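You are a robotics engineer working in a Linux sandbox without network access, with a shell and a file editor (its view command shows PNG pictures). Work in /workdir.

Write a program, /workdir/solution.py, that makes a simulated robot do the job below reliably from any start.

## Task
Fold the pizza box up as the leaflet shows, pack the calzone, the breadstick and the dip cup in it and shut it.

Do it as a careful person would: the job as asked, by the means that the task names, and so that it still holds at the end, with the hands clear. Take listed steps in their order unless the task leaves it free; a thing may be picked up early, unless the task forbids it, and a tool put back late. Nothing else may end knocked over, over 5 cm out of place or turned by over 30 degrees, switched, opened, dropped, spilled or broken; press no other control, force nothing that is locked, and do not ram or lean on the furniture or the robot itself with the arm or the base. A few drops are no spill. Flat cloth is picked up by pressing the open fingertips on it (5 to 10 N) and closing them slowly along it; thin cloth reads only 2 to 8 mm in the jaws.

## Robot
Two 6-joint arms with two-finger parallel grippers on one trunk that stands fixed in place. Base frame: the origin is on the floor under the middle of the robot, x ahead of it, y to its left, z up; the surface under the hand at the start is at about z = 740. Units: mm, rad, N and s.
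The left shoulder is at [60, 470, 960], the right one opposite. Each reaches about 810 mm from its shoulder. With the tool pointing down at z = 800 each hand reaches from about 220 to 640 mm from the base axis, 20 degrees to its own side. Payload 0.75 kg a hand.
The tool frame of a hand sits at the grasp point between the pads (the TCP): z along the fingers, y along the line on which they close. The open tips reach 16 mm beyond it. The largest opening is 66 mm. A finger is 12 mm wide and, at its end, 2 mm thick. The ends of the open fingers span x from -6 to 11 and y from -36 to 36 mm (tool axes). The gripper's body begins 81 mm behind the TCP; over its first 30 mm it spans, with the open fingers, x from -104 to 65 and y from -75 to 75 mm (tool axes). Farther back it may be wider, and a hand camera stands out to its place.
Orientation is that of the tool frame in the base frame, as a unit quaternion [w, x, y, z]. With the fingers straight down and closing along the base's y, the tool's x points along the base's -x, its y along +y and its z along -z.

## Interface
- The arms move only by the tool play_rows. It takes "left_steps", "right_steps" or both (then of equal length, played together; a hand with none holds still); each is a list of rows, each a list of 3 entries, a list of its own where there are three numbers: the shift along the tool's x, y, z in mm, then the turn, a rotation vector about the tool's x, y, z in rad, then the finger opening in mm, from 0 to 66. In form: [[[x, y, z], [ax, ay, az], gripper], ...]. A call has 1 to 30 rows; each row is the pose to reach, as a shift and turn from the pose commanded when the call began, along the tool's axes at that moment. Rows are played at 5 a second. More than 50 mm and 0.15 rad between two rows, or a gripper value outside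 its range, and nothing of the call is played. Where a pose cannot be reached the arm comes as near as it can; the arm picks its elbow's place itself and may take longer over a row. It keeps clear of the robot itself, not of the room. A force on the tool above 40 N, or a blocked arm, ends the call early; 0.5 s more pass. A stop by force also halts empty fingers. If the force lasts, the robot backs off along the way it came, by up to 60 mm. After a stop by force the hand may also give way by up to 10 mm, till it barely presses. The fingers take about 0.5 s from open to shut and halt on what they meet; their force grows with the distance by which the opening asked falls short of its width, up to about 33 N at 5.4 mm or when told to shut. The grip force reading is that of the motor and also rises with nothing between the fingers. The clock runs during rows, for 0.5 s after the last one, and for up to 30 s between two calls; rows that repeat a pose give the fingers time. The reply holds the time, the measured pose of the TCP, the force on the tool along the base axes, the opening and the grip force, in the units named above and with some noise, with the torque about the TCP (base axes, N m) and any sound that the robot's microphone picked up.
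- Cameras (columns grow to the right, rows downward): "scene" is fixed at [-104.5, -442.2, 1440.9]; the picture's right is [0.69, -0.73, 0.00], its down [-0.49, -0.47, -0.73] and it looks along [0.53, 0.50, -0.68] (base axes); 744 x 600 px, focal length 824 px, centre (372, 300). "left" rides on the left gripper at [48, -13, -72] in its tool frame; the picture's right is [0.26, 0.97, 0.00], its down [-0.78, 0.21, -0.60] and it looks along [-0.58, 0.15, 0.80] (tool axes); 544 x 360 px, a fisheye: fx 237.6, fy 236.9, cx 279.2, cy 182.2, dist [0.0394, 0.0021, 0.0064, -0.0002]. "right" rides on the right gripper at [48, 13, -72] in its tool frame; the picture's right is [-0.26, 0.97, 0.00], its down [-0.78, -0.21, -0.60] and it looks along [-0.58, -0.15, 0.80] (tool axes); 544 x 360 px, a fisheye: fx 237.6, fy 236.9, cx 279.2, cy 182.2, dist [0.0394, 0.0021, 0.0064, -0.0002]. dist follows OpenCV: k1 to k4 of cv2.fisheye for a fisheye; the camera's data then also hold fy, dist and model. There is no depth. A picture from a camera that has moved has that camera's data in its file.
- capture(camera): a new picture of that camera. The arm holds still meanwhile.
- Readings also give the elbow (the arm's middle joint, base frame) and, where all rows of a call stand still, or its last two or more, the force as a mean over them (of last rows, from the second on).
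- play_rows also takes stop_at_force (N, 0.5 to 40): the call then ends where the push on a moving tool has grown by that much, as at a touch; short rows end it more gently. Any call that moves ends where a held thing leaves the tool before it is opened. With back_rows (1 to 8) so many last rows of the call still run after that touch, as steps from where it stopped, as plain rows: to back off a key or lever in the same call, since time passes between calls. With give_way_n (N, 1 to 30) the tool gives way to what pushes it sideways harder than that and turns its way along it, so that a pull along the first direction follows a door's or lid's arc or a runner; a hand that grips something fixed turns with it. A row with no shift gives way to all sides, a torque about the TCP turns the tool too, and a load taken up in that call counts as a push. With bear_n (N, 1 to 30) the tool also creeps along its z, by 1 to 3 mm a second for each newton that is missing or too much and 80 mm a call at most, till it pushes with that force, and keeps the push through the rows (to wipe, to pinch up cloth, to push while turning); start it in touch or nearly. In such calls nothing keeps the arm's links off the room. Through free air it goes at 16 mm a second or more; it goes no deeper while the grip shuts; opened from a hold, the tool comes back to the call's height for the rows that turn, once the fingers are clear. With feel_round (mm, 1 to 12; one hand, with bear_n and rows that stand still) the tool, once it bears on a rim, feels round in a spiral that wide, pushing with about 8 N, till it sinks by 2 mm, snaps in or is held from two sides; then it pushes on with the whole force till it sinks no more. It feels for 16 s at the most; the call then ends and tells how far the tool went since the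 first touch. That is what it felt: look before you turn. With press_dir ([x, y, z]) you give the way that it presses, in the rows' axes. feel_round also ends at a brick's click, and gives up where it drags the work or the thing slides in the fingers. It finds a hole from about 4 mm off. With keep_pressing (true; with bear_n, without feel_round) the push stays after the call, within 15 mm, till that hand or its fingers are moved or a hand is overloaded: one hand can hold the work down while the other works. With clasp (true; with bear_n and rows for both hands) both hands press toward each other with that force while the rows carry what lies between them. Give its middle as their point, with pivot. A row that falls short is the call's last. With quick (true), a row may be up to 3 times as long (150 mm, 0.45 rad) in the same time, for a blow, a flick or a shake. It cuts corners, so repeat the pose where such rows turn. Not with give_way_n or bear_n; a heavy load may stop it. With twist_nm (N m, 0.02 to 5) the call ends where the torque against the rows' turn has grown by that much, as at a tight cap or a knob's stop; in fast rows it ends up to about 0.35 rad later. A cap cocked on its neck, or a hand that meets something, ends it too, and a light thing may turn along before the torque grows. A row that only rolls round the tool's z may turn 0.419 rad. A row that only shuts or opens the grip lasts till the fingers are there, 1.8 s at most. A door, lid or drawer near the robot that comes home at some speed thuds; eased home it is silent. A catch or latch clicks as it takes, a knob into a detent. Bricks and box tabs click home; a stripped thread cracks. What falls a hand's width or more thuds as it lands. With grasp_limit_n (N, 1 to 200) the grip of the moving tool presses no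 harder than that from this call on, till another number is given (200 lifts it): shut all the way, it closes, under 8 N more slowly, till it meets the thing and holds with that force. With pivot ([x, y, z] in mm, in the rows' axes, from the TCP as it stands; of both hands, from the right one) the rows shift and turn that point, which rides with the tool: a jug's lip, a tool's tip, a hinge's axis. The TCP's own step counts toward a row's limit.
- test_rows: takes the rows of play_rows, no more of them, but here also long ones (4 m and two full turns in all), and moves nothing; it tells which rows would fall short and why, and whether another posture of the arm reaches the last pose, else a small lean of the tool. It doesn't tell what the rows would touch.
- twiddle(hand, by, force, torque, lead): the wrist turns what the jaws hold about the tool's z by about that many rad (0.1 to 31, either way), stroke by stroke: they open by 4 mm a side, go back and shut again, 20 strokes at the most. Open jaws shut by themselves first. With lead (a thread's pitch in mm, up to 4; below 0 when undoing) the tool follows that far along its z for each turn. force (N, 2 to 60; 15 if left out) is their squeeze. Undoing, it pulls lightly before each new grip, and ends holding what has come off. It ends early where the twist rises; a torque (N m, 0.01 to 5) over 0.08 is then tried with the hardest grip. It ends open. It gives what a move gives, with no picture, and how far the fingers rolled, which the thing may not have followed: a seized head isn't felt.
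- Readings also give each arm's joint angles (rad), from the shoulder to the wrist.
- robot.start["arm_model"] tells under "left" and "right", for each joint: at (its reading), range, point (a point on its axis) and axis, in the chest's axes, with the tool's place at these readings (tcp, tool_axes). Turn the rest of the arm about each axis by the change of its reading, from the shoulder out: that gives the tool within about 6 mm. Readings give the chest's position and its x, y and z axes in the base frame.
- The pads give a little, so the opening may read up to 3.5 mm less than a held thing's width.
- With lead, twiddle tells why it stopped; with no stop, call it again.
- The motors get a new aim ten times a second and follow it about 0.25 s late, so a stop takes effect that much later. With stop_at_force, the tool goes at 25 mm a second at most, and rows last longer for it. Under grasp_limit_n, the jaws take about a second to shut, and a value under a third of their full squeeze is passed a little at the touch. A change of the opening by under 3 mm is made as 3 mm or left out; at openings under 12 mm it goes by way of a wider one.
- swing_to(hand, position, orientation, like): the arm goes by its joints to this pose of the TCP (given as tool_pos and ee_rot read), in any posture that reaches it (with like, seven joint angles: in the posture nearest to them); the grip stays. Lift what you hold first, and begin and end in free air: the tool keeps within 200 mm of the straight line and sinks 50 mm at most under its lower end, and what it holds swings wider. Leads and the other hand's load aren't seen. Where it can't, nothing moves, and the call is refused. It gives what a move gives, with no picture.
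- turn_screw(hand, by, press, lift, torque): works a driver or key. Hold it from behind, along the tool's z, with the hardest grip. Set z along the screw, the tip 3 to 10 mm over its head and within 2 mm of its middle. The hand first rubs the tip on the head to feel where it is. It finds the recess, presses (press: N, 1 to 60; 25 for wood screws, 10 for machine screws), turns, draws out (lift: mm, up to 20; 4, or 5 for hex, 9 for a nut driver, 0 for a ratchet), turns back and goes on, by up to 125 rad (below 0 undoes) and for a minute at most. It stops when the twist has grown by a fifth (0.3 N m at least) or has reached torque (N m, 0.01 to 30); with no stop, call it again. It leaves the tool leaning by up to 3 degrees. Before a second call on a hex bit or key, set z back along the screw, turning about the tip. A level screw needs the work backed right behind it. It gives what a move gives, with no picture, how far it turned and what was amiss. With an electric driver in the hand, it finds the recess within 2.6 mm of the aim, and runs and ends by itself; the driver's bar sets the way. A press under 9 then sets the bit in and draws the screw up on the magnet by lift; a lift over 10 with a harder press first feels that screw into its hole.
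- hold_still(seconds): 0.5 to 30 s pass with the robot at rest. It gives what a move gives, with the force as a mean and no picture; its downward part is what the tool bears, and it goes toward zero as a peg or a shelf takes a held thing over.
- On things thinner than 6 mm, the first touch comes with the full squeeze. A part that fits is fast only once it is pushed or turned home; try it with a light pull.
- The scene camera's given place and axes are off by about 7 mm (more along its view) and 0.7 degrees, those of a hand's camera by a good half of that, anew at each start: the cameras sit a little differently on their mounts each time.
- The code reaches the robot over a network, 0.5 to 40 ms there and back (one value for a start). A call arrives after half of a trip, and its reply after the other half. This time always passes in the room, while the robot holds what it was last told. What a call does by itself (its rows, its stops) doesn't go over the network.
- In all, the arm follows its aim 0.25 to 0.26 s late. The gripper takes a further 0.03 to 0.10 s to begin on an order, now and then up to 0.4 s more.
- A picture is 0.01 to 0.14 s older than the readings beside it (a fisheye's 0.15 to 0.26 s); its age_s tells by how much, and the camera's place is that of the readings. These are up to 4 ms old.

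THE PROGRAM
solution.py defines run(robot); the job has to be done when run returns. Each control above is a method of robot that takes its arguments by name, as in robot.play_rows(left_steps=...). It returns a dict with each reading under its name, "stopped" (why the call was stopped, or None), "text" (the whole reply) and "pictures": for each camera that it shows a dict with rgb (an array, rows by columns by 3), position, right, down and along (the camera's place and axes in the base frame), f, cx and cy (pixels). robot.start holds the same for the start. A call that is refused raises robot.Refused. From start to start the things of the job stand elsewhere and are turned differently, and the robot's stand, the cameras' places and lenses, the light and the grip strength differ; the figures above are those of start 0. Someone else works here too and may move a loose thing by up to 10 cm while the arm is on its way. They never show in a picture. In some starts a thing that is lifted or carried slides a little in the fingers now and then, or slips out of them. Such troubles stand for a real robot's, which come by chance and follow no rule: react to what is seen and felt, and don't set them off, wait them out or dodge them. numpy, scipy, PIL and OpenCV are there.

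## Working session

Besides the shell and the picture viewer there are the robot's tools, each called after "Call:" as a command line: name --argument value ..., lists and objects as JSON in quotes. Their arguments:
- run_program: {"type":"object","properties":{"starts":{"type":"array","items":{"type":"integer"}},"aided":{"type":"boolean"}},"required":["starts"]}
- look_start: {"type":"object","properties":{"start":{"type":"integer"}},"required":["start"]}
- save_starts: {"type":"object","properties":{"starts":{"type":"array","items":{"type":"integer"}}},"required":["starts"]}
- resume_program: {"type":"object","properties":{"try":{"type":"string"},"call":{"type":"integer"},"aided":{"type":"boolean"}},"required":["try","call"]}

Start 0 reads:
t: 0.0
left_tool_pos: [347.8, 54.0, 971.3]
left_ee_rot: [-0.005, 0.003, 1.0, 0.008]
left_wrist_force: [0.3, -0.6, 0.7]
left_torque: [0.0, -0.02, -0.03]
left_width: 65.9
left_gripper_force: 0.1
left_joint angles: [0.965, 0.56, 0.0, 1.051, 0.0, 1.552, 0.96]
left_elbow: [178.7, 297.9, 1183.3]
right_tool_pos: [421.9, -284.2, 1000.0]
right_ee_rot: [-0.006, -0.002, 1.0, -0.004]
right_wrist_force: [-0.5, -0.3, -0.7]
right_torque: [0.04, 0.01, 0.0]
right_width: 65.9
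right_gripper_force: 0.1
right_joint angles: [0.475, 0.183, 0.0, 1.536, -0.002, 1.438, 0.471]
right_elbow: [160.9, -418.0, 1244.0]
chest position: [0.0, -0.1, 959.8]
chest axes: [[1.0, 0.0, 0.0], [0.0, 1.0, 0.0], [0.0, 0.0, 1.0]]
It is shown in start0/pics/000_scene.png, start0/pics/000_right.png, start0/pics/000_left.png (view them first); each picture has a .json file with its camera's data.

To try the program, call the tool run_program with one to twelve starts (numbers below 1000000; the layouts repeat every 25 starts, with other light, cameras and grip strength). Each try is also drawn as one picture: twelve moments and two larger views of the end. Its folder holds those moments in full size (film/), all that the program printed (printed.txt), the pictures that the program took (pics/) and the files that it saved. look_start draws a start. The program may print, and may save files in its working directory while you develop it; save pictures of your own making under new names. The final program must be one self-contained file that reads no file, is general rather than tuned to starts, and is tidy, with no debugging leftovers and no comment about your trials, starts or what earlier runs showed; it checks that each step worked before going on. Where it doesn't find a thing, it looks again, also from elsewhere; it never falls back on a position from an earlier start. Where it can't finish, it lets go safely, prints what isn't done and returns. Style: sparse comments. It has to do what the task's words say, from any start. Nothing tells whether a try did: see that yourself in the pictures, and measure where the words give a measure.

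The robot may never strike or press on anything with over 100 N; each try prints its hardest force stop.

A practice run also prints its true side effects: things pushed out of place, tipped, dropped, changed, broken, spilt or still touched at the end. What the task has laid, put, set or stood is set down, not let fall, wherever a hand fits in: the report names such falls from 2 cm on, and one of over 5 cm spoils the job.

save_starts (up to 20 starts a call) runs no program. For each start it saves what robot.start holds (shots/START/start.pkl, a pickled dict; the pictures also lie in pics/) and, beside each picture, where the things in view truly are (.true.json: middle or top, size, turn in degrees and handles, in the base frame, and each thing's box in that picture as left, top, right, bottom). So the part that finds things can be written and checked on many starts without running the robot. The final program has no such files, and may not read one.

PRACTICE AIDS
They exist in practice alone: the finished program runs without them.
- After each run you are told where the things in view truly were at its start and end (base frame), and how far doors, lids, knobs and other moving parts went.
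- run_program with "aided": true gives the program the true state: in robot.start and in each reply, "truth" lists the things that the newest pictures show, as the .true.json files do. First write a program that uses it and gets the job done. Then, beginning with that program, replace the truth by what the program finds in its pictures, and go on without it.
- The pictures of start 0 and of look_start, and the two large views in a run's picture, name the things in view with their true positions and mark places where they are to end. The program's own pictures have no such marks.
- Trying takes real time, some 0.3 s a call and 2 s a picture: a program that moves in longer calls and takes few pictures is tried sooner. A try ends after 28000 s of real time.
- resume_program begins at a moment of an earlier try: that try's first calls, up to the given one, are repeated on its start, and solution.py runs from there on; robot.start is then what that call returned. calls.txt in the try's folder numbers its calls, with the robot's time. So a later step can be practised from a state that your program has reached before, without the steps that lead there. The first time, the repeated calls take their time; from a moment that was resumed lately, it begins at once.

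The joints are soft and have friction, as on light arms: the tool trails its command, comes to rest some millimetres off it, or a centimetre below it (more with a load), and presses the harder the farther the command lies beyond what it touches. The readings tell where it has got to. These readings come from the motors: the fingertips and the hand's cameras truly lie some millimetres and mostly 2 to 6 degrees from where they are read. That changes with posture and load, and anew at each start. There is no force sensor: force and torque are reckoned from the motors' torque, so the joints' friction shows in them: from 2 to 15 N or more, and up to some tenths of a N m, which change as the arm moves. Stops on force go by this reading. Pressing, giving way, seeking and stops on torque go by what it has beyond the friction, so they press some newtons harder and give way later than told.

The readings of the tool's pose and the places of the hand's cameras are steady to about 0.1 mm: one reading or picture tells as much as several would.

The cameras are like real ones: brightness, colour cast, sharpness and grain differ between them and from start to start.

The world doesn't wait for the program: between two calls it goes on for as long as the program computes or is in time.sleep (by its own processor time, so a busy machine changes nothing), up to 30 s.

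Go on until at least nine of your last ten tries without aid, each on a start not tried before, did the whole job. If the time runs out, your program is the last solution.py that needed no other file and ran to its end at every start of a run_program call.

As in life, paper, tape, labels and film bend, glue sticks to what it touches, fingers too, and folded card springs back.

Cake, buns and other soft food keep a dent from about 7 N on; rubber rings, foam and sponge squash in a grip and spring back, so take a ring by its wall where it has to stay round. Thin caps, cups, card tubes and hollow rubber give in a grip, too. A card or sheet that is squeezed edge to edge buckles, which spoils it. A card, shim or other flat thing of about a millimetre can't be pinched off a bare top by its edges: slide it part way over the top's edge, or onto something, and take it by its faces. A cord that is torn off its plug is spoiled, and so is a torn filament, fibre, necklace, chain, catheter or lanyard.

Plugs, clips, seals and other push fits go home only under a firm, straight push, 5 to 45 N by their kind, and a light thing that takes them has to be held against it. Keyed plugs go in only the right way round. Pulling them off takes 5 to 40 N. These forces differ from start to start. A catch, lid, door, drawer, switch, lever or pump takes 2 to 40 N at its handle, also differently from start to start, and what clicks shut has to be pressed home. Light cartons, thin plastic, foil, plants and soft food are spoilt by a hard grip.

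```bash
cd /workdir && ls -laR . | head -50 && cat start0/pics/*.json
```

```text
.:
total 16
drwxr-xr-x  4 agent agent 4096 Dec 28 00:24 .
drwxr-xr-x 22 root  root  4096 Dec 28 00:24 ..
drwxr-xr-x  2 agent agent 4096 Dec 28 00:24 pics
drwxr-xr-x  3 agent agent 4096 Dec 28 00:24 start0

./pics:
total 8
drwxr-xr-x 2 agent agent 4096 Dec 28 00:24 .
drwxr-xr-x 4 agent agent 4096 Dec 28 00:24 ..

./start0:
total 12
drwxr-xr-x 3 agent agent 4096 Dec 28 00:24 .
drwxr-xr-x 4 agent agent 4096 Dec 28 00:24 ..
drwxr-xr-x 2 agent agent 4096 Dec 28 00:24 pics

./start0/pics:
total 1196
drwxr-xr-x 2 agent agent   4096 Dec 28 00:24 .
drwxr-xr-x 3 agent agent   4096 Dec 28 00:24 ..
-rw-r--r-- 1 agent agent    271 Jan  1  1970 000_left.json
-rw-r--r-- 1 agent agent 285519 Jan  1  1970 000_left.png
-rw-r--r-- 1 agent agent    275 Jan  1  1970 000_right.json
-rw-r--r-- 1 agent agent 308767 Jan  1  1970 000_right.png
-rw-r--r-- 1 agent agent    196 Jan  1  1970 000_scene.json
-rw-r--r-- 1 agent agent 605610 Jan  1  1970 000_scene.png
{"position": [300.6, 40.7, 1043.8], "right": [-0.2515, 0.9677, 0.0183], "down": [0.7824, 0.1921, 0.5923], "along": [0.5697, 0.1633, -0.8055], "f": 237.6, "cx": 279.2, "cy": 182.2, "fy": 236.9, "dist": [0.0394, 0.0021, 0.0064, -0.0002], "model": "fisheye", "age_s": 0.244}{"position": [374.9, -271.1, 1073.1], "right": [0.2529, 0.9675, -0.0099], "down": [0.7836, -0.1988, 0.5885], "along": [0.5674, -0.1565, -0.8084], "f": 237.6, "cx": 279.2, "cy": 182.2, "fy": 236.9, "dist": [0.0394, 0.0021, 0.0064, -0.0002], "model": "fisheye", "age_s": 0.205}{"position": [-104.5, -442.2, 1440.9], "right": [0.6887, -0.7251, 0.0], "down": [-0.494, -0.4692, -0.732], "along": [0.5308, 0.5041, -0.6813], "f": 824.2, "cx": 372.0, "cy": 300.0, "age_s": 0.113}
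```

View /workdir/start0/pics/000_scene.png

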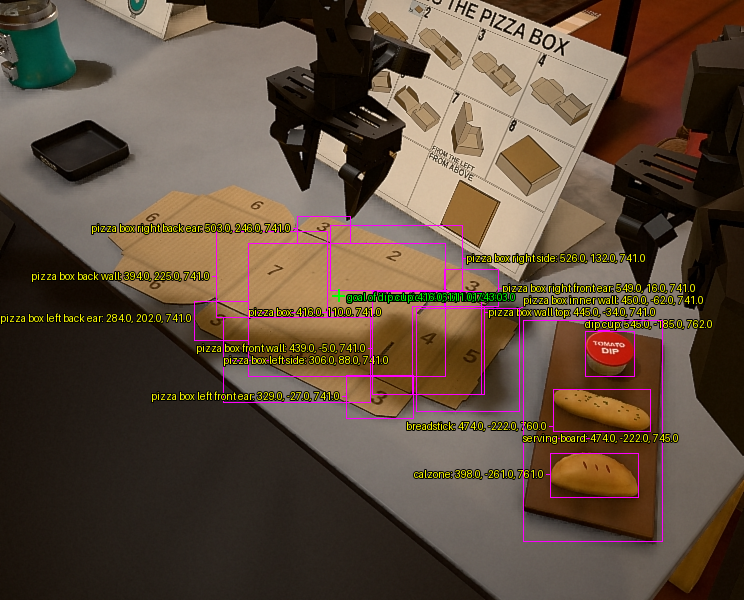

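View /workdir/start0/pics/000_right.png

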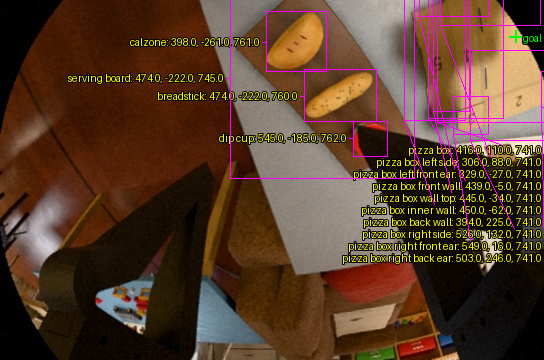

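View /workdir/start0/pics/000_left.png

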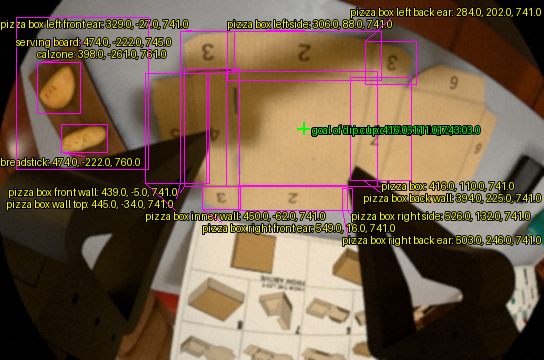

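Call:
save_starts --starts '[0,1,2,3,4,5,6,7,8,9,10,11,12]'

```text
shots/0: start.pkl, pics/000_scene.true.json, pics/000_right.true.json, pics/000_left.true.json
shots/1: start.pkl, pics/000_scene.true.json, pics/000_right.true.json, pics/000_left.true.json
shots/2: start.pkl, pics/000_scene.true.json, pics/000_right.true.json, pics/000_left.true.json
shots/3: start.pkl, pics/000_scene.true.json, pics/000_right.true.json, pics/000_left.true.json
shots/4: start.pkl, pics/000_scene.true.json, pics/000_right.true.json, pics/000_left.true.json
shots/5: start.pkl, pics/000_scene.true.json, pics/000_right.true.json, pics/000_left.true.json
shots/6: start.pkl, pics/000_scene.true.json, pics/000_right.true.json, pics/000_left.true.json
shots/7: start.pkl, pics/000_scene.true.json, pics/000_right.true.json, pics/000_left.true.json
shots/8: start.pkl, pics/000_scene.true.json, pics/000_right.true.json, pics/000_left.true.json
shots/9: start.pkl, pics/000_scene.true.json, pics/000_right.true.json, pics/000_left.true.json
shots/10: start.pkl, pics/000_scene.true.json, pics/000_right.true.json, pics/000_left.true.json
shots/11: start.pkl, pics/000_scene.true.json, pics/000_right.true.json, pics/000_left.true.json
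shots/12: start.pkl, pics/000_scene.true.json, pics/000_right.true.json, pics/000_left.true.json
```

```bash
cd /workdir && nproc && free -g && python3 -c "import cv2, numpy, scipy; print(cv2.__version__, numpy.__version__, scipy.__version__)"; pip list 2>/dev/null | head -50
```

```text
2
               total        used        free      shared  buff/cache   available
Mem:               3           0           3           0           0           3
Swap:              0           0           0
4.12.0 2.3.5 1.16.1
```

Call:
save_starts --starts '[13,14,15,16,17,18,19,20,21,22,23,24]'

```text
shots/13: start.pkl, pics/000_scene.true.json, pics/000_right.true.json, pics/000_left.true.json
shots/14: start.pkl, pics/000_scene.true.json, pics/000_right.true.json, pics/000_left.true.json
shots/15: start.pkl, pics/000_scene.true.json, pics/000_right.true.json, pics/000_left.true.json
shots/16: start.pkl, pics/000_scene.true.json, pics/000_right.true.json, pics/000_left.true.json
shots/17: start.pkl, pics/000_scene.true.json, pics/000_right.true.json, pics/000_left.true.json
shots/18: start.pkl, pics/000_scene.true.json, pics/000_right.true.json, pics/000_left.true.json
shots/19: start.pkl, pics/000_scene.true.json, pics/000_right.true.json, pics/000_left.true.json
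shots/20: start.pkl, pics/000_scene.true.json, pics/000_right.true.json, pics/000_left.true.json
shots/21: start.pkl, pics/000_scene.true.json, pics/000_right.true.json, pics/000_left.true.json
shots/22: start.pkl, pics/000_scene.true.json, pics/000_right.true.json, pics/000_left.true.json
shots/23: start.pkl, pics/000_scene.true.json, pics/000_right.true.json, pics/000_left.true.json
shots/24: start.pkl, pics/000_scene.true.json, pics/000_right.true.json, pics/000_left.true.json
```

```bash
cd /workdir && ls -R shots/0 && cat shots/0/pics/000_scene.true.json && python3 -c "
import pickle
d=pickle.load(open('shots/0/start.pkl','rb'))
for k,v in d.items():
    if k=='pictures':
        for c,p in v.items(): print(c,{a:(b.shape if hasattr(b,'shape') else b) for a,b in p.items()})
    else: print(k,v)
"
```

```text
shots/0:
pics
start.pkl

shots/0/pics:
000_left.json
000_left.png
000_left.true.json
000_right.json
000_right.png
000_right.true.json
000_scene.json
000_scene.png
000_scene.true.json
{"time_s": 0.0, "things": [{"name": "pizza box", "centre": [416.0, 110.0, 741.0], "size": [173.0, 183.0, 3.0], "yaw": 11.0, "tilt": 0, "foot_top_z": [740.0, 743.0], "box": [248, 243, 445, 376]}, {"name": "calzone", "centre": [398.0, -261.0, 761.0], "size": [86.0, 48.0, 21.0], "yaw": -55.0, "tilt": 0, "foot_top_z": [750.0, 771.0], "box": [550, 453, 638, 497]}, {"name": "pizza box inside", "top": [416.0, 111.0, 743.0], "size": [146.0, 146.0], "yaw": 11.0}, {"name": "breadstick", "centre": [474.0, -222.0, 760.0], "size": [103.0, 28.0, 20.0], "yaw": -68.0, "tilt": 0, "foot_top_z": [750.0, 770.0], "box": [553, 389, 650, 431]}, {"name": "dip cup", "centre": [545.0, -185.0, 762.0], "size": [54.0, 54.0, 25.0], "yaw": -52.0, "tilt": 0, "foot_top_z": [750.0, 775.0], "box": [585, 331, 634, 376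]}, {"name": "pizza box left side", "centre": [306.0, 88.0, 741.0], "moves": "turns", "axis": [-0.2, 0.98, 0.0], "pivot": [332.0, 93.0, 741.0], "now": 0.0, "shut_open": [90.0, 0.0], "box": [223, 317, 370, 402]}, {"name": "pizza box left front ear", "centre": [329.0, -27.0, 741.0], "handles": [[344.0, -48.0, 741.0]], "moves": "turns", "axis": [-0.98, -0.2, 0.0], "pivot": [323.0, 1.0, 741.0], "now": -0.0, "shut_open": [90.0, 0.0], "box": [346, 375, 413, 418]}, {"name": "pizza box front wall", "centre": [439.0, -5.0, 741.0], "moves": "turns", "axis": [-0.98, -0.2, 0.0], "pivot": [434.0, 20.0, 741.0], "now": -0.0, "shut_open": [90.0, 0.0], "box": [372, 291, 481, 394]}, {"name": "pizza box wall top", "centre": [445.0, -34.0, 741.0], "moves": "turns", "axis": [-0.98, -0.2, 0.0], "pivot": [444.0, -30.0, 741.0], "now": -0.0, "shut_open": [90.0, 0.0], "box": [412, 306, 484, 394]}, {"name": "serving board", "centre": [474.0, -222.0, 745.0], "size": [125.0, 280.0, 10.0], "yaw": -62.0, "tilt": 0, "foot_top_z": [740.0, 750.0], "box": [523, 320, 662, 541]}, {"name": "pizza box left back ear", "centre": [284.0, 202.0, 741.0], "handles": [[290.0, 226.0, 741.0]], "moves": "turns", "axis": [0.98, 0.2, 0.0], "pivot": [289.0, 174.0, 741.0], "now": 0.0, "shut_open": [90.0, 0.0], "box": [194, 301, 248, 340]}, {"name": "pizza box inner wall", "centre": [450.0, -62.0, 741.0], "handles": [[454.0, -78.0, 741.0]], "moves": "turns", "axis": [-0.98, -0.2, 0.0], "pivot": [446.0, -37.0, 741.0], "now": 0.0, "shut_open": [90.0, 0.0], "box": [416, 308, 519, 411]}, {"name": "pizza box back wall", "centre": [394.0, 225.0, 741.0], "moves": "turns", "axis": [0.98, 0.2, 0.0], "pivot": [399.0, 200.0, 741.0], "now": -0.0, "shut_open": [90.0, 0.0], "box": [216, 231, 327, 317]}, {"name": "pizza box right side", "centre":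 [526.0, 132.0, 741.0], "moves": "turns", "axis": [0.2, -0.98, 0.0], "pivot": [501.0, 127.0, 741.0], "now": 0.0, "shut_open": [90.0, 0.0], "box": [330, 225, 462, 290]}, {"name": "pizza box right front ear", "centre": [549.0, 16.0, 741.0], "handles": [[549.0, -7.0, 741.0]], "moves": "turns", "axis": [-0.98, -0.2, 0.0], "pivot": [544.0, 45.0, 741.0], "now": -0.0, "shut_open": [90.0, 0.0], "box": [444, 269, 498, 306]}, {"name": "pizza box right back ear", "centre": [503.0, 246.0, 741.0], "handles": [[495.0, 267.0, 741.0]], "moves": "turns", "axis": [0.98, 0.2, 0.0], "pivot": [510.0, 218.0, 741.0], "now": 0.0, "shut_open": [90.0, 0.0], "box": [297, 216, 350, 243]}]}stopped None
text t: 0.0
left_tool_pos: [347.8, 54.0, 971.3]
left_ee_rot: [-0.005, 0.003, 1.0, 0.008]
left_wrist_force: [0.3, -0.6, 0.7]
left_torque: [0.0, -0.02, -0.03]
left_width: 65.9
left_gripper_force: 0.1
left_joint angles: [0.965, 0.56, 0.0, 1.051, 0.0, 1.552, 0.96]
left_elbow: [178.7, 297.9, 1183.3]
right_tool_pos: [421.9, -284.2, 1000.0]
right_ee_rot: [-0.006, -0.002, 1.0, -0.004]
right_wrist_force: [-0.5, -0.3, -0.7]
right_torque: [0.04, 0.01, 0.0]
right_width: 65.9
right_gripper_force: 0.1
right_joint angles: [0.475, 0.183, 0.0, 1.536, -0.002, 1.438, 0.471]
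right_elbow: [160.9, -418.0, 1244.0]
chest position: [0.0, -0.1, 959.8]
chest axes: [[1.0, 0.0, 0.0], [0.0, 1.0, 0.0], [0.0, 0.0, 1.0]]
t 0.0
left_tool_pos [347.8, 54.0, 971.3]
left_ee_rot [-0.005, 0.003, 1.0, 0.008]
left_wrist_force [0.3, -0.6, 0.7]
left_torque [0.0, -0.02, -0.03]
left_width 65.9
left_gripper_force 0.1
left_joint angles [0.965, 0.56, 0.0, 1.051, 0.0, 1.552, 0.96]
left_elbow [178.7, 297.9, 1183.3]
right_tool_pos [421.9, -284.2, 1000.0]
right_ee_rot [-0.006, -0.002, 1.0, -0.004]
right_wrist_force [-0.5, -0.3, -0.7]
right_torque [0.04, 0.01, 0.0]
right_width 65.9
right_gripper_force 0.1
right_joint angles [0.475, 0.183, 0.0, 1.536, -0.002, 1.438, 0.471]
right_elbow [160.9, -418.0, 1244.0]
chest position [0.0, -0.1, 959.8]
chest axes [[1.0, 0.0, 0.0], [0.0, 1.0, 0.0], [0.0, 0.0, 1.0]]
scene {'position': (3,), 'right': (3,), 'down': (3,), 'along': (3,), 'f': 824.2, 'cx': 372.0, 'cy': 300.0, 'age_s': 0.113, 'rgb': (600, 744, 3)}
right {'position': (3,), 'right': (3,), 'down': (3,), 'along': (3,), 'f': 237.6, 'cx': 279.2, 'cy': 182.2, 'fy': 236.9, 'dist': (4,), 'model': 'fisheye', 'age_s': 0.205, 'rgb': (360, 544, 3)}
left {'position': (3,), 'right': (3,), 'down': (3,), 'along': (3,), 'f': 237.6, 'cx': 279.2, 'cy': 182.2, 'fy': 236.9, 'dist': (4,), 'model': 'fisheye', 'age_s': 0.244, 'rgb': (360, 544, 3)}
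arm_model {'left': {'at': [0.96569, 0.55938, 0.0, 1.05051, 0.00017, 1.55073, 0.95993], 'range': [[-3.05433, 3.05433], [-1.81514, 1.22173], [0.0, 0.0], [0.03491, 3.10669], [-3.05433, 3.05433], [-1.8326, 2.19911], [-3.05433, 3.05433]], 'point': [[60.0, 470.0, -48.0], [60.0, 470.0, 0.0], [60.0, 470.0, 0.0], [179.3, 297.5, 222.7], [292.9, 133.2, 214.9], [349.8, 51.0, 210.9], [348.6, 52.6, 106.2]], 'axis': [[0.0, 0.0, -1.0], [0.8225, 0.5688, 0.0], [0.0, 0.0, 0.0], [0.8225, 0.5688, 0.0], [-0.5684, 0.8218, 0.0391], [0.8225, 0.5688, -0.0001], [0.0109, -0.0156, 0.9998]], 'slides': [False, False, False, False, False, False, False], 'tcp': [347.7, 54.1, 11.2], 'tool_axes': [[-0.9999, 0.0049, 0.0102], [0.0051, 0.9999, 0.0155], [-0.0101, 0.0156, -0.9998]]}, 'right': {'at': [0.47456, 0.18309, 0.0, 1.53676, -0.00105, 1.43763, 0.47106], 'range': [[-3.05433, 3.05433], [-1.81514, 1.22173], [0.0, 0.0], [0.03491, 3.10669], [-3.05433, 3.05433], [-1.8326, 2.19911], [-3.05433, 3.05433]], 'point': [[60.0, -470.0, -48.1], [60.0, -470.0, 0.0], [60.0, -470.0, 0.0], [160.7, -418.3, 284.1], [336.6, -327.9, 254.5], [424.5, -282.7, 239.6], [423.1, -283.6, 134.9]], 'axis': [[0.0, 0.0, 1.0], [-0.457, 0.8895, 0.0], [0.0, 0.0, 0.0], [-0.457, 0.8895, 0.0], [0.8796, 0.4519, -0.1484], [-0.4571, 0.8894, -0.001], [-0.0137, -0.0081, -0.9999]], 'slides': [False, False, False, False, False, False, False], 'tcp': [421.9, -284.3, 39.9], 'tool_axes': [[-0.9999, -0.0028, 0.0129], [-0.0029, 1.0, -0.008], [-0.0129, -0.0081, -0.9999]]}}
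```

```bash
cd /workdir && mkdir -p v && python3 -c "
from PIL import Image
ims=[Image.open(f'shots/{i}/pics/000_scene.png') for i in range(25)]
for k in range(3):
    W=Image.new('RGB',(3*620,3*500))
    for j in range(9):
        i=k*9+j
        if i<25: W.paste(ims[i].resize((620,500),Image.LANCZOS),((j%3)*620,(j//3)*500))
    W.save(f'v/m{k}.png')
"
```

```text
(no output)
```

View /workdir/v/m0.png

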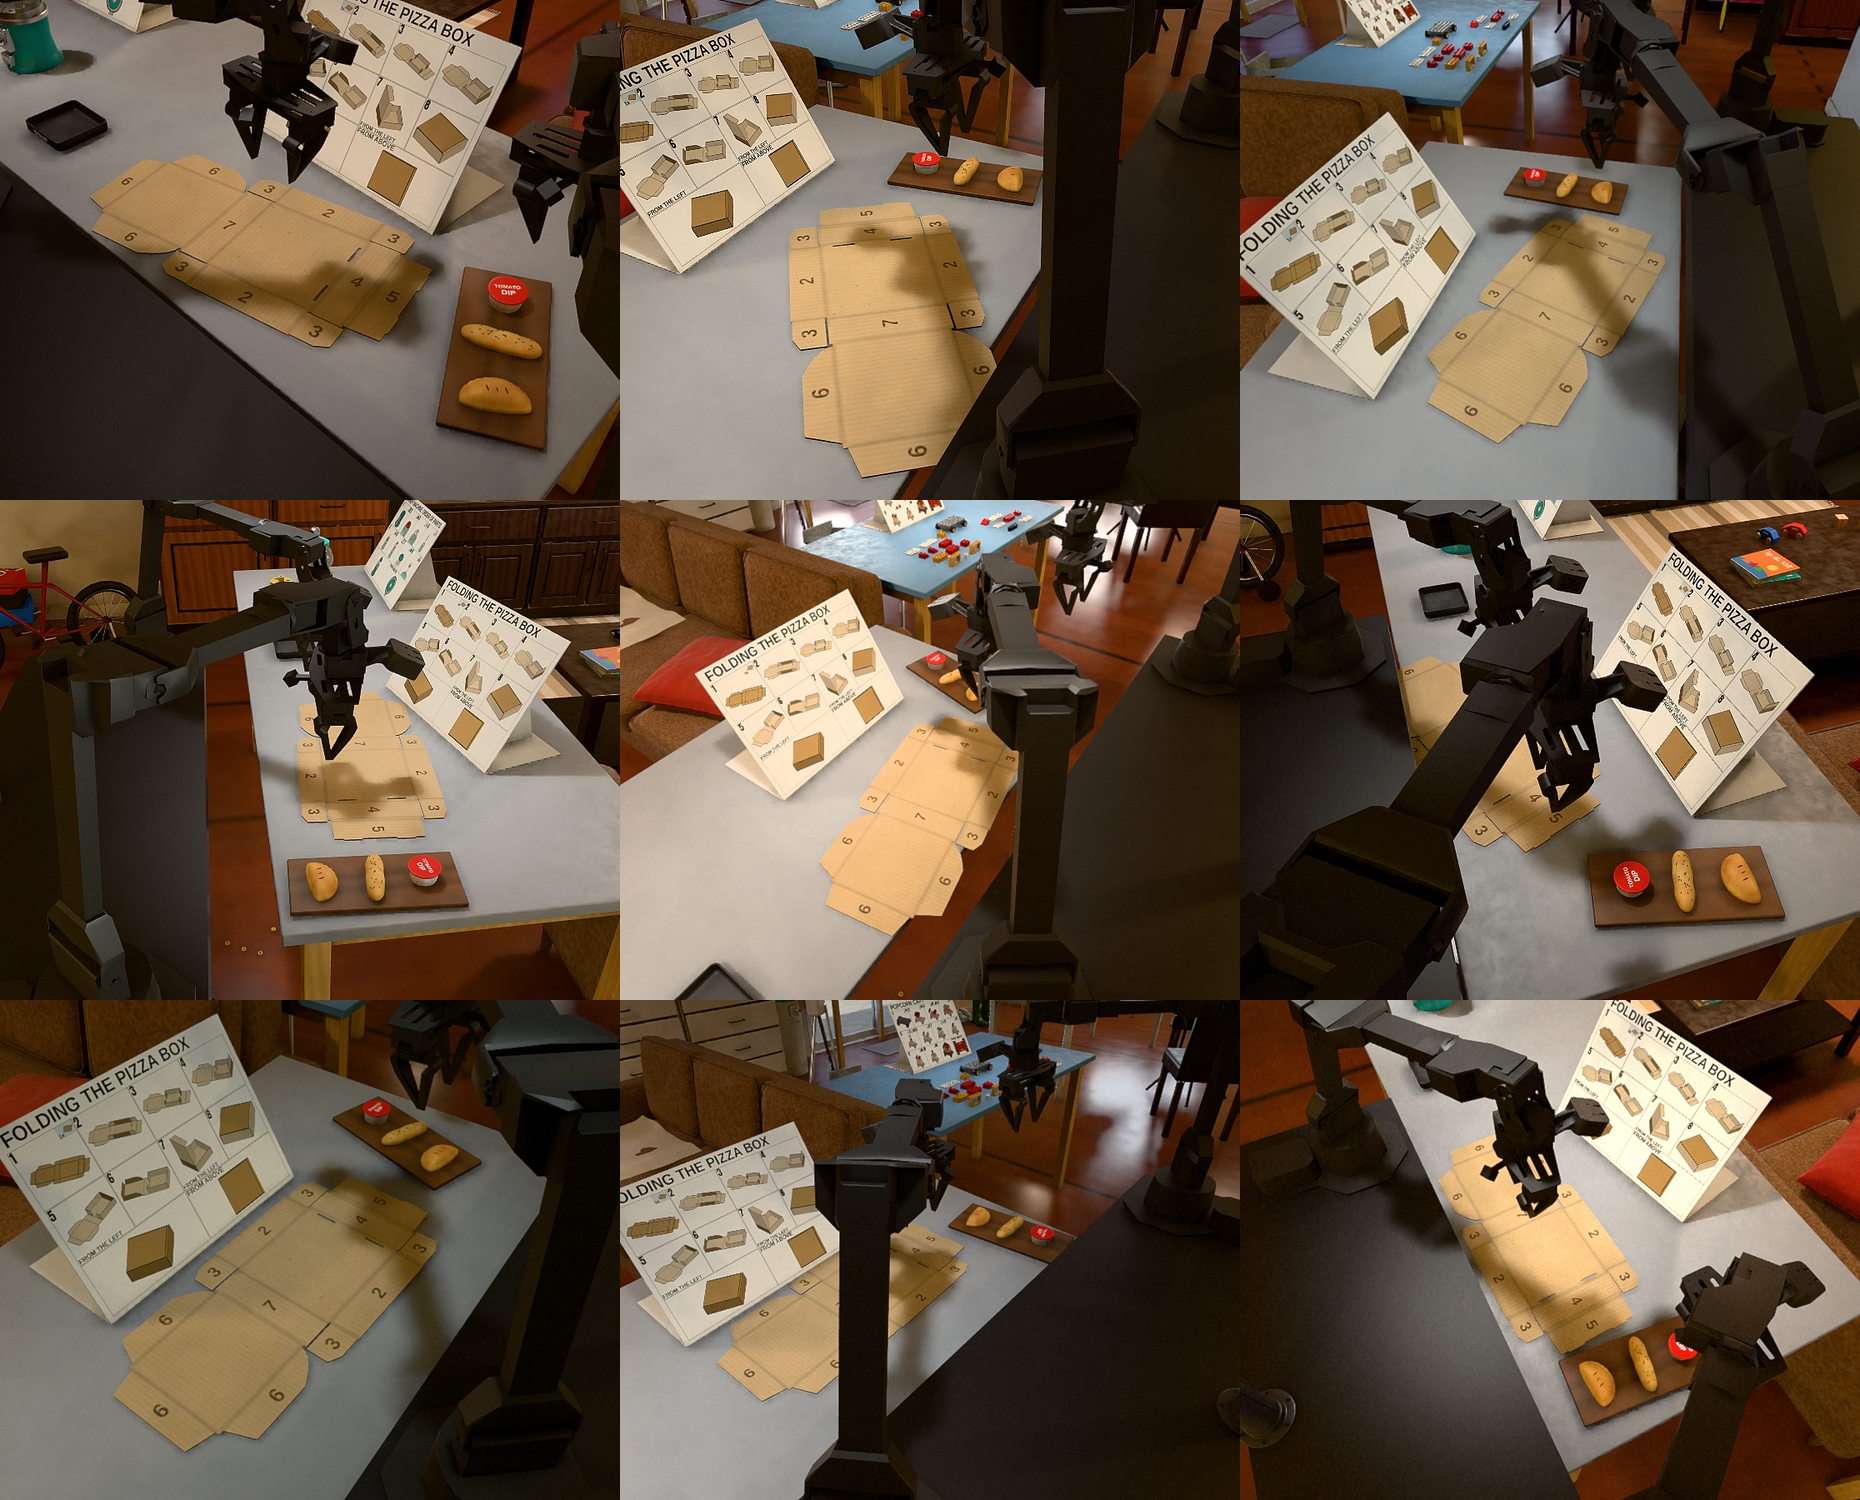

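View /workdir/v/m1.png

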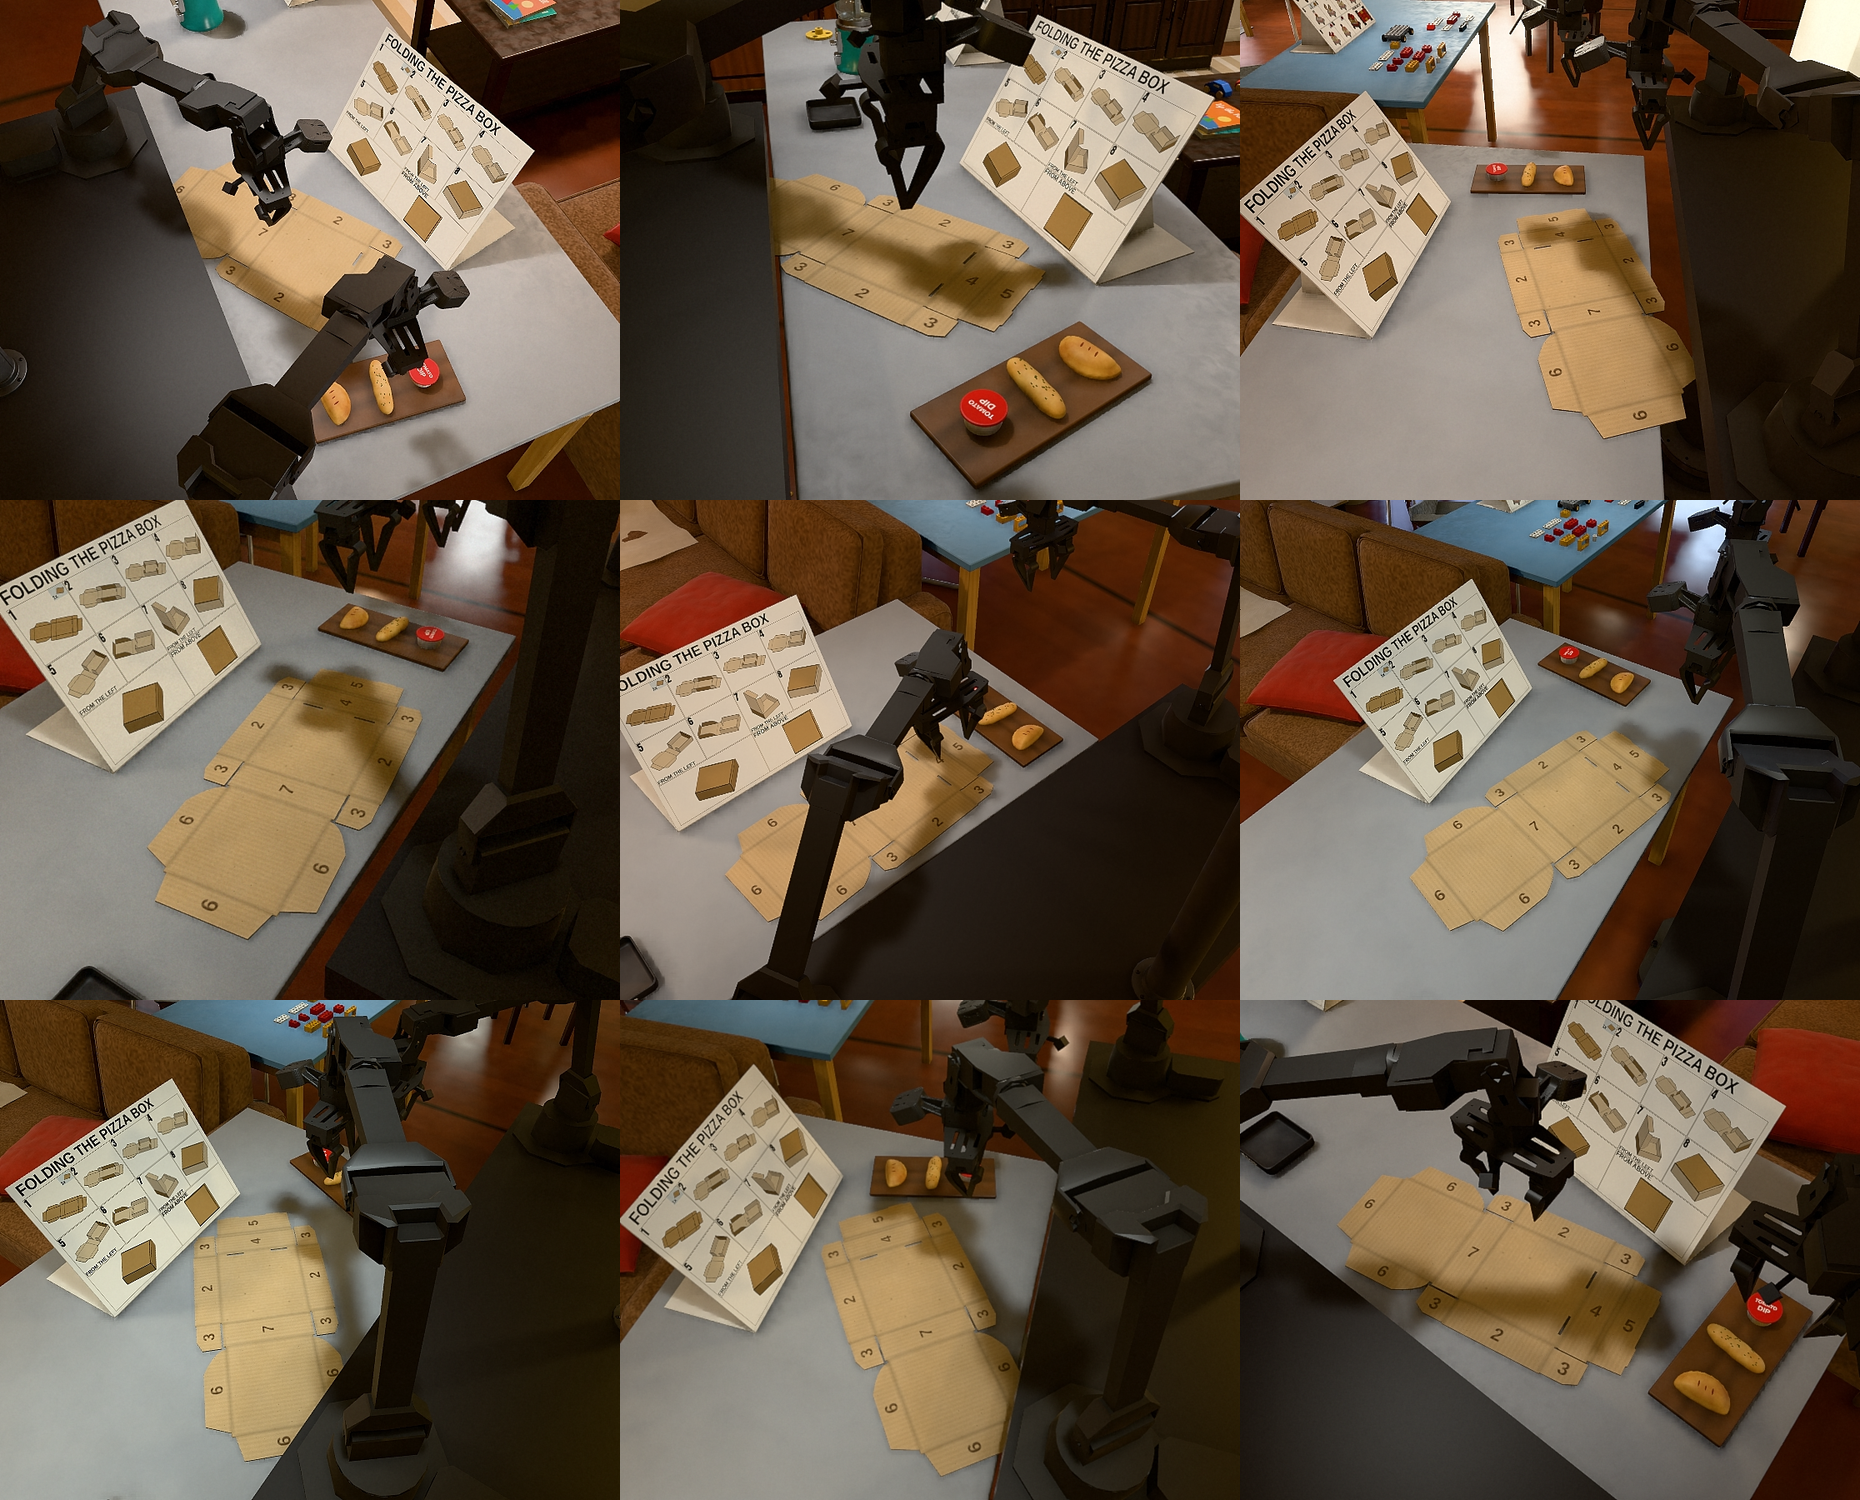

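```bash
cd /workdir && cat > tools.py <<'EOF'
import pickle, json, numpy as np, cv2
def load(i): return pickle.load(open(f'/workdir/shots/{i}/start.pkl','rb'))
def truth(i):
    T={}
    for c in ['scene','left','right']:
        for t in json.load(open(f'/workdir/shots/{i}/pics/000_{c}.true.json'))['things']:
            T.setdefault(t['name'],t)
    return T
EOF
python3 -c "
from tools import *
names=set()
for i in range(25):
    T=truth(i); d=load(i)
    names|=set(T)
    s=''
    for n in ['pizza box','serving board','calzone','breadstick','dip cup']:
        t=T.get(n)
        s+= f\" | {t['centre']} {t['yaw']} {t['size']}\" if t else ' | -'
    print(i,s.replace('.0',''))
print(names)
for i in range(25):
    d=load(i); print(i,d['left_tool_pos'],d['right_tool_pos'],d['chest position'],d['scene']['position'].round(),d['scene']['f'],d['arm_model']['left']['point'][1],d['arm_model']['right']['point'][1])
"
python3 -c "
from PIL import Image
im=Image.open('shots/6/pics/000_scene.png').crop((0,10,360,390)); im.resize((1440,1520),Image.LANCZOS).point(lambda v:min(255,int(v*1.6))).save('v/a.png')
"
```

```text
0  | [416, 110, 741] 11 [173, 183, 3] | [474, -222, 745] -62 [125, 280, 10] | [398, -261, 761] -55 [86, 48, 21] | [474, -222, 760] -68 [103, 28, 20] | [545, -185, 762] -52 [54, 54, 25]
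1  | [447, 127, 741] 39 [173, 183, 3] | [456, -206, 745] -78 [125, 280, 10] | [373, -224, 761] -71 [86, 48, 21] | [456, -206, 760] -84 [103, 28, 20] | [534, -190, 762] -68 [54, 54, 25]
2  | [382, 43, 741] -19 [173, 183, 3] | [453, -251, 745] -95 [125, 280, 10] | [368, -244, 761] -88 [86, 48, 21] | [453, -251, 760] -101 [103, 28, 20] | [533, -258, 762] -85 [54, 54, 25]
3  | [492, 129, 741] -5 [173, 183, 3] | [441, -181, 745] -94 [125, 280, 10] | [356, -176, 761] -87 [86, 48, 21] | [441, -181, 760] -100 [103, 28, 20] | [521, -187, 762] -84 [54, 54, 25]
4  | [412, 115, 741] 11 [173, 183, 3] | - | [512, -184, 761] -96 [86, 48, 21] | [595, -203, 760] -109 [103, 28, 20] | [673, -222, 762] -93 [54, 54, 25]
5  | [321, 192, 741] 21 [173, 183, 3] | [530, -153, 745] 76 [125, 280, 10] | [613, -174, 761] 83 [86, 48, 21] | [530, -153, 760] 70 [103, 28, 20] | [453, -133, 762] 86 [54, 54, 25]
6  | [439, 220, 741] -2 [173, 183, 3] | [485, -133, 745] -107 [125, 280, 10] | [403, -109, 761] -100 [86, 48, 21] | [485, -133, 760] -113 [103, 28, 20] | [561, -157, 762] -97 [54, 54, 25]
7  | [483, 43, 742] 2 [173, 183, 3] | [360, -276, 745] 97 [125, 280, 10] | [444, -265, 761] 104 [86, 48, 21] | [360, -276, 760] 91 [103, 28, 20] | [280, -285, 762] 107 [54, 54, 25]
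8  | [338, 118, 741] 2 [173, 183, 3] | [388, -168, 745] -95 [125, 280, 10] | [303, -161, 761] -88 [86, 48, 21] | [388, -168, 760] -101 [103, 28, 20] | [468, -175, 762] -85 [54, 54, 25]
9  | [389, 76, 741] 35 [173, 183, 3] | [395, -241, 745] -96 [125, 280, 10] | [311, -232, 761] -89 [86, 48, 21] | [395, -241, 760] -102 [103, 28, 20] | [475, -250, 762] -86 [54, 54, 25]
10  | [375, 163, 741] 44 [173, 183, 3] | - | [547, -125, 761] 120 [86, 48, 21] | [469, -158, 760] 107 [103, 28, 20] | [395, -189, 762] 123 [54, 54, 25]
11  | [381, 62, 741] 21 [173, 183, 3] | [522, -260, 745] -85 [125, 280, 10] | [437, -268, 761] -78 [86, 48, 21] | [522, -260, 760] -91 [103, 28, 20] | [602, -252, 762] -75 [54, 54, 25]
12  | [405, 228, 741] 7 [173, 183, 3] | [446, -133, 745] 88 [125, 280, 10] | [531, -136, 761] 95 [86, 48, 21] | [446, -133, 760] 82 [103, 28, 20] | [366, -131, 762] 98 [54, 54, 25]
13  | [397, 9, 741] 4 [173, 183, 3] | [416, -290, 745] -90 [125, 280, 10] | [331, -291, 761] -83 [86, 48, 21] | [416, -290, 760] -96 [103, 28, 20] | [496, -290, 762] -80 [54, 54, 25]
14  | [453, 112, 741] -16 [173, 183, 3] | [628, -264, 745] -95 [125, 280, 10] | [544, -256, 761] -88 [86, 48, 21] | [628, -264, 760] -101 [103, 28, 20] | [708, -271, 762] -85 [54, 54, 25]
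15  | [442, 237, 741] 43 [173, 183, 3] | [471, -133, 745] -110 [125, 280, 10] | [391, -105, 761] -103 [86, 48, 21] | [471, -133, 760] -116 [103, 28, 20] | [546, -160, 762] -100 [54, 54, 25]
16  | [424, 203, 741] 37 [173, 183, 3] | [453, -92, 745] 105 [125, 280, 10] | [535, -70, 761] 112 [86, 48, 21] | [453, -92, 760] 99 [103, 28, 20] | [375, -112, 762] 115 [54, 54, 25]
17  | [393, 79, 741] 10 [173, 183, 3] | [486, -245, 745] -92 [125, 280, 10] | [401, -242, 761] -85 [86, 48, 21] | [486, -245, 760] -98 [103, 28, 20] | [566, -248, 762] -82 [54, 54, 25]
18  | [390, 94, 741] -2 [173, 183, 3] | [485, -264, 745] 88 [125, 280, 10] | [569, -267, 761] 95 [86, 48, 21] | [485, -264, 760] 82 [103, 28, 20] | [405, -262, 762] 98 [54, 54, 25]
19  | [398, 120, 741] 6 [173, 183, 3] | [471, -201, 745] -49 [125, 280, 10] | [407, -257, 761] -42 [86, 48, 21] | [471, -201, 760] -55 [103, 28, 20] | [531, -148, 762] -39 [54, 54, 25]
20  | [389, 149, 741] -12 [173, 183, 3] | [466, -176, 745] 60 [125, 280, 10] | [540, -218, 761] 67 [86, 48, 21] | [466, -176, 760] 54 [103, 28, 20] | [396, -137, 762] 70 [54, 54, 25]
21  | [436, 244, 741] -33 [173, 183, 3] | [486, -83, 745] 94 [125, 280, 10] | [571, -77, 761] 101 [86, 48, 21] | [486, -83, 760] 88 [103, 28, 20] | [407, -88, 762] 104 [54, 54, 25]
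22  | [489, 179, 741] 12 [173, 183, 3] | [616, -189, 745] -84 [125, 280, 10] | [532, -199, 761] -77 [86, 48, 21] | [616, -189, 760] -90 [103, 28, 20] | [695, -181, 762] -74 [54, 54, 25]
23  | [321, 176, 741] -7 [173, 183, 3] | [389, -129, 745] -93 [125, 280, 10] | [304, -124, 761] -86 [86, 48, 21] | [389, -129, 760] -99 [103, 28, 20] | [469, -134, 762] -83 [54, 54, 25]
24  | [491, 118, 741] -9 [173, 183, 3] | [502, -180, 745] -84 [125, 280, 10] | [417, -189, 761] -77 [86, 48, 21] | [502, -180, 760] -90 [103, 28, 20] | [581, -172, 762] -74 [54, 54, 25]
{'calzone', 'pizza box inner wall', 'pizza box left lid wing', 'breadstick', 'pizza box front wall', 'serving board', 'pizza box lid', 'pizza box', 'pizza box right lid wing', 'pizza box left front ear', 'pizza box right front ear', 'dip cup', 'pizza box right side', 'pizza box right back ear', 'pizza box wall top', 'pizza box left back ear', 'pizza box left side', 'pizza box inside', 'pizza box back wall'}Traceback (most recent call last):
  File "<string>", line 14, in <module>
    d=load(i); print(i,d['left_tool_pos'],d['right_tool_pos'],d['chest position'],d['scene']['position'].round(),d['scene']['f'],d['arm_model']['left']['point'][1],d['arm_model']['right']['point'][1])
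                                                                                  ~^^^^^^^^^
KeyError: 'scene'
```

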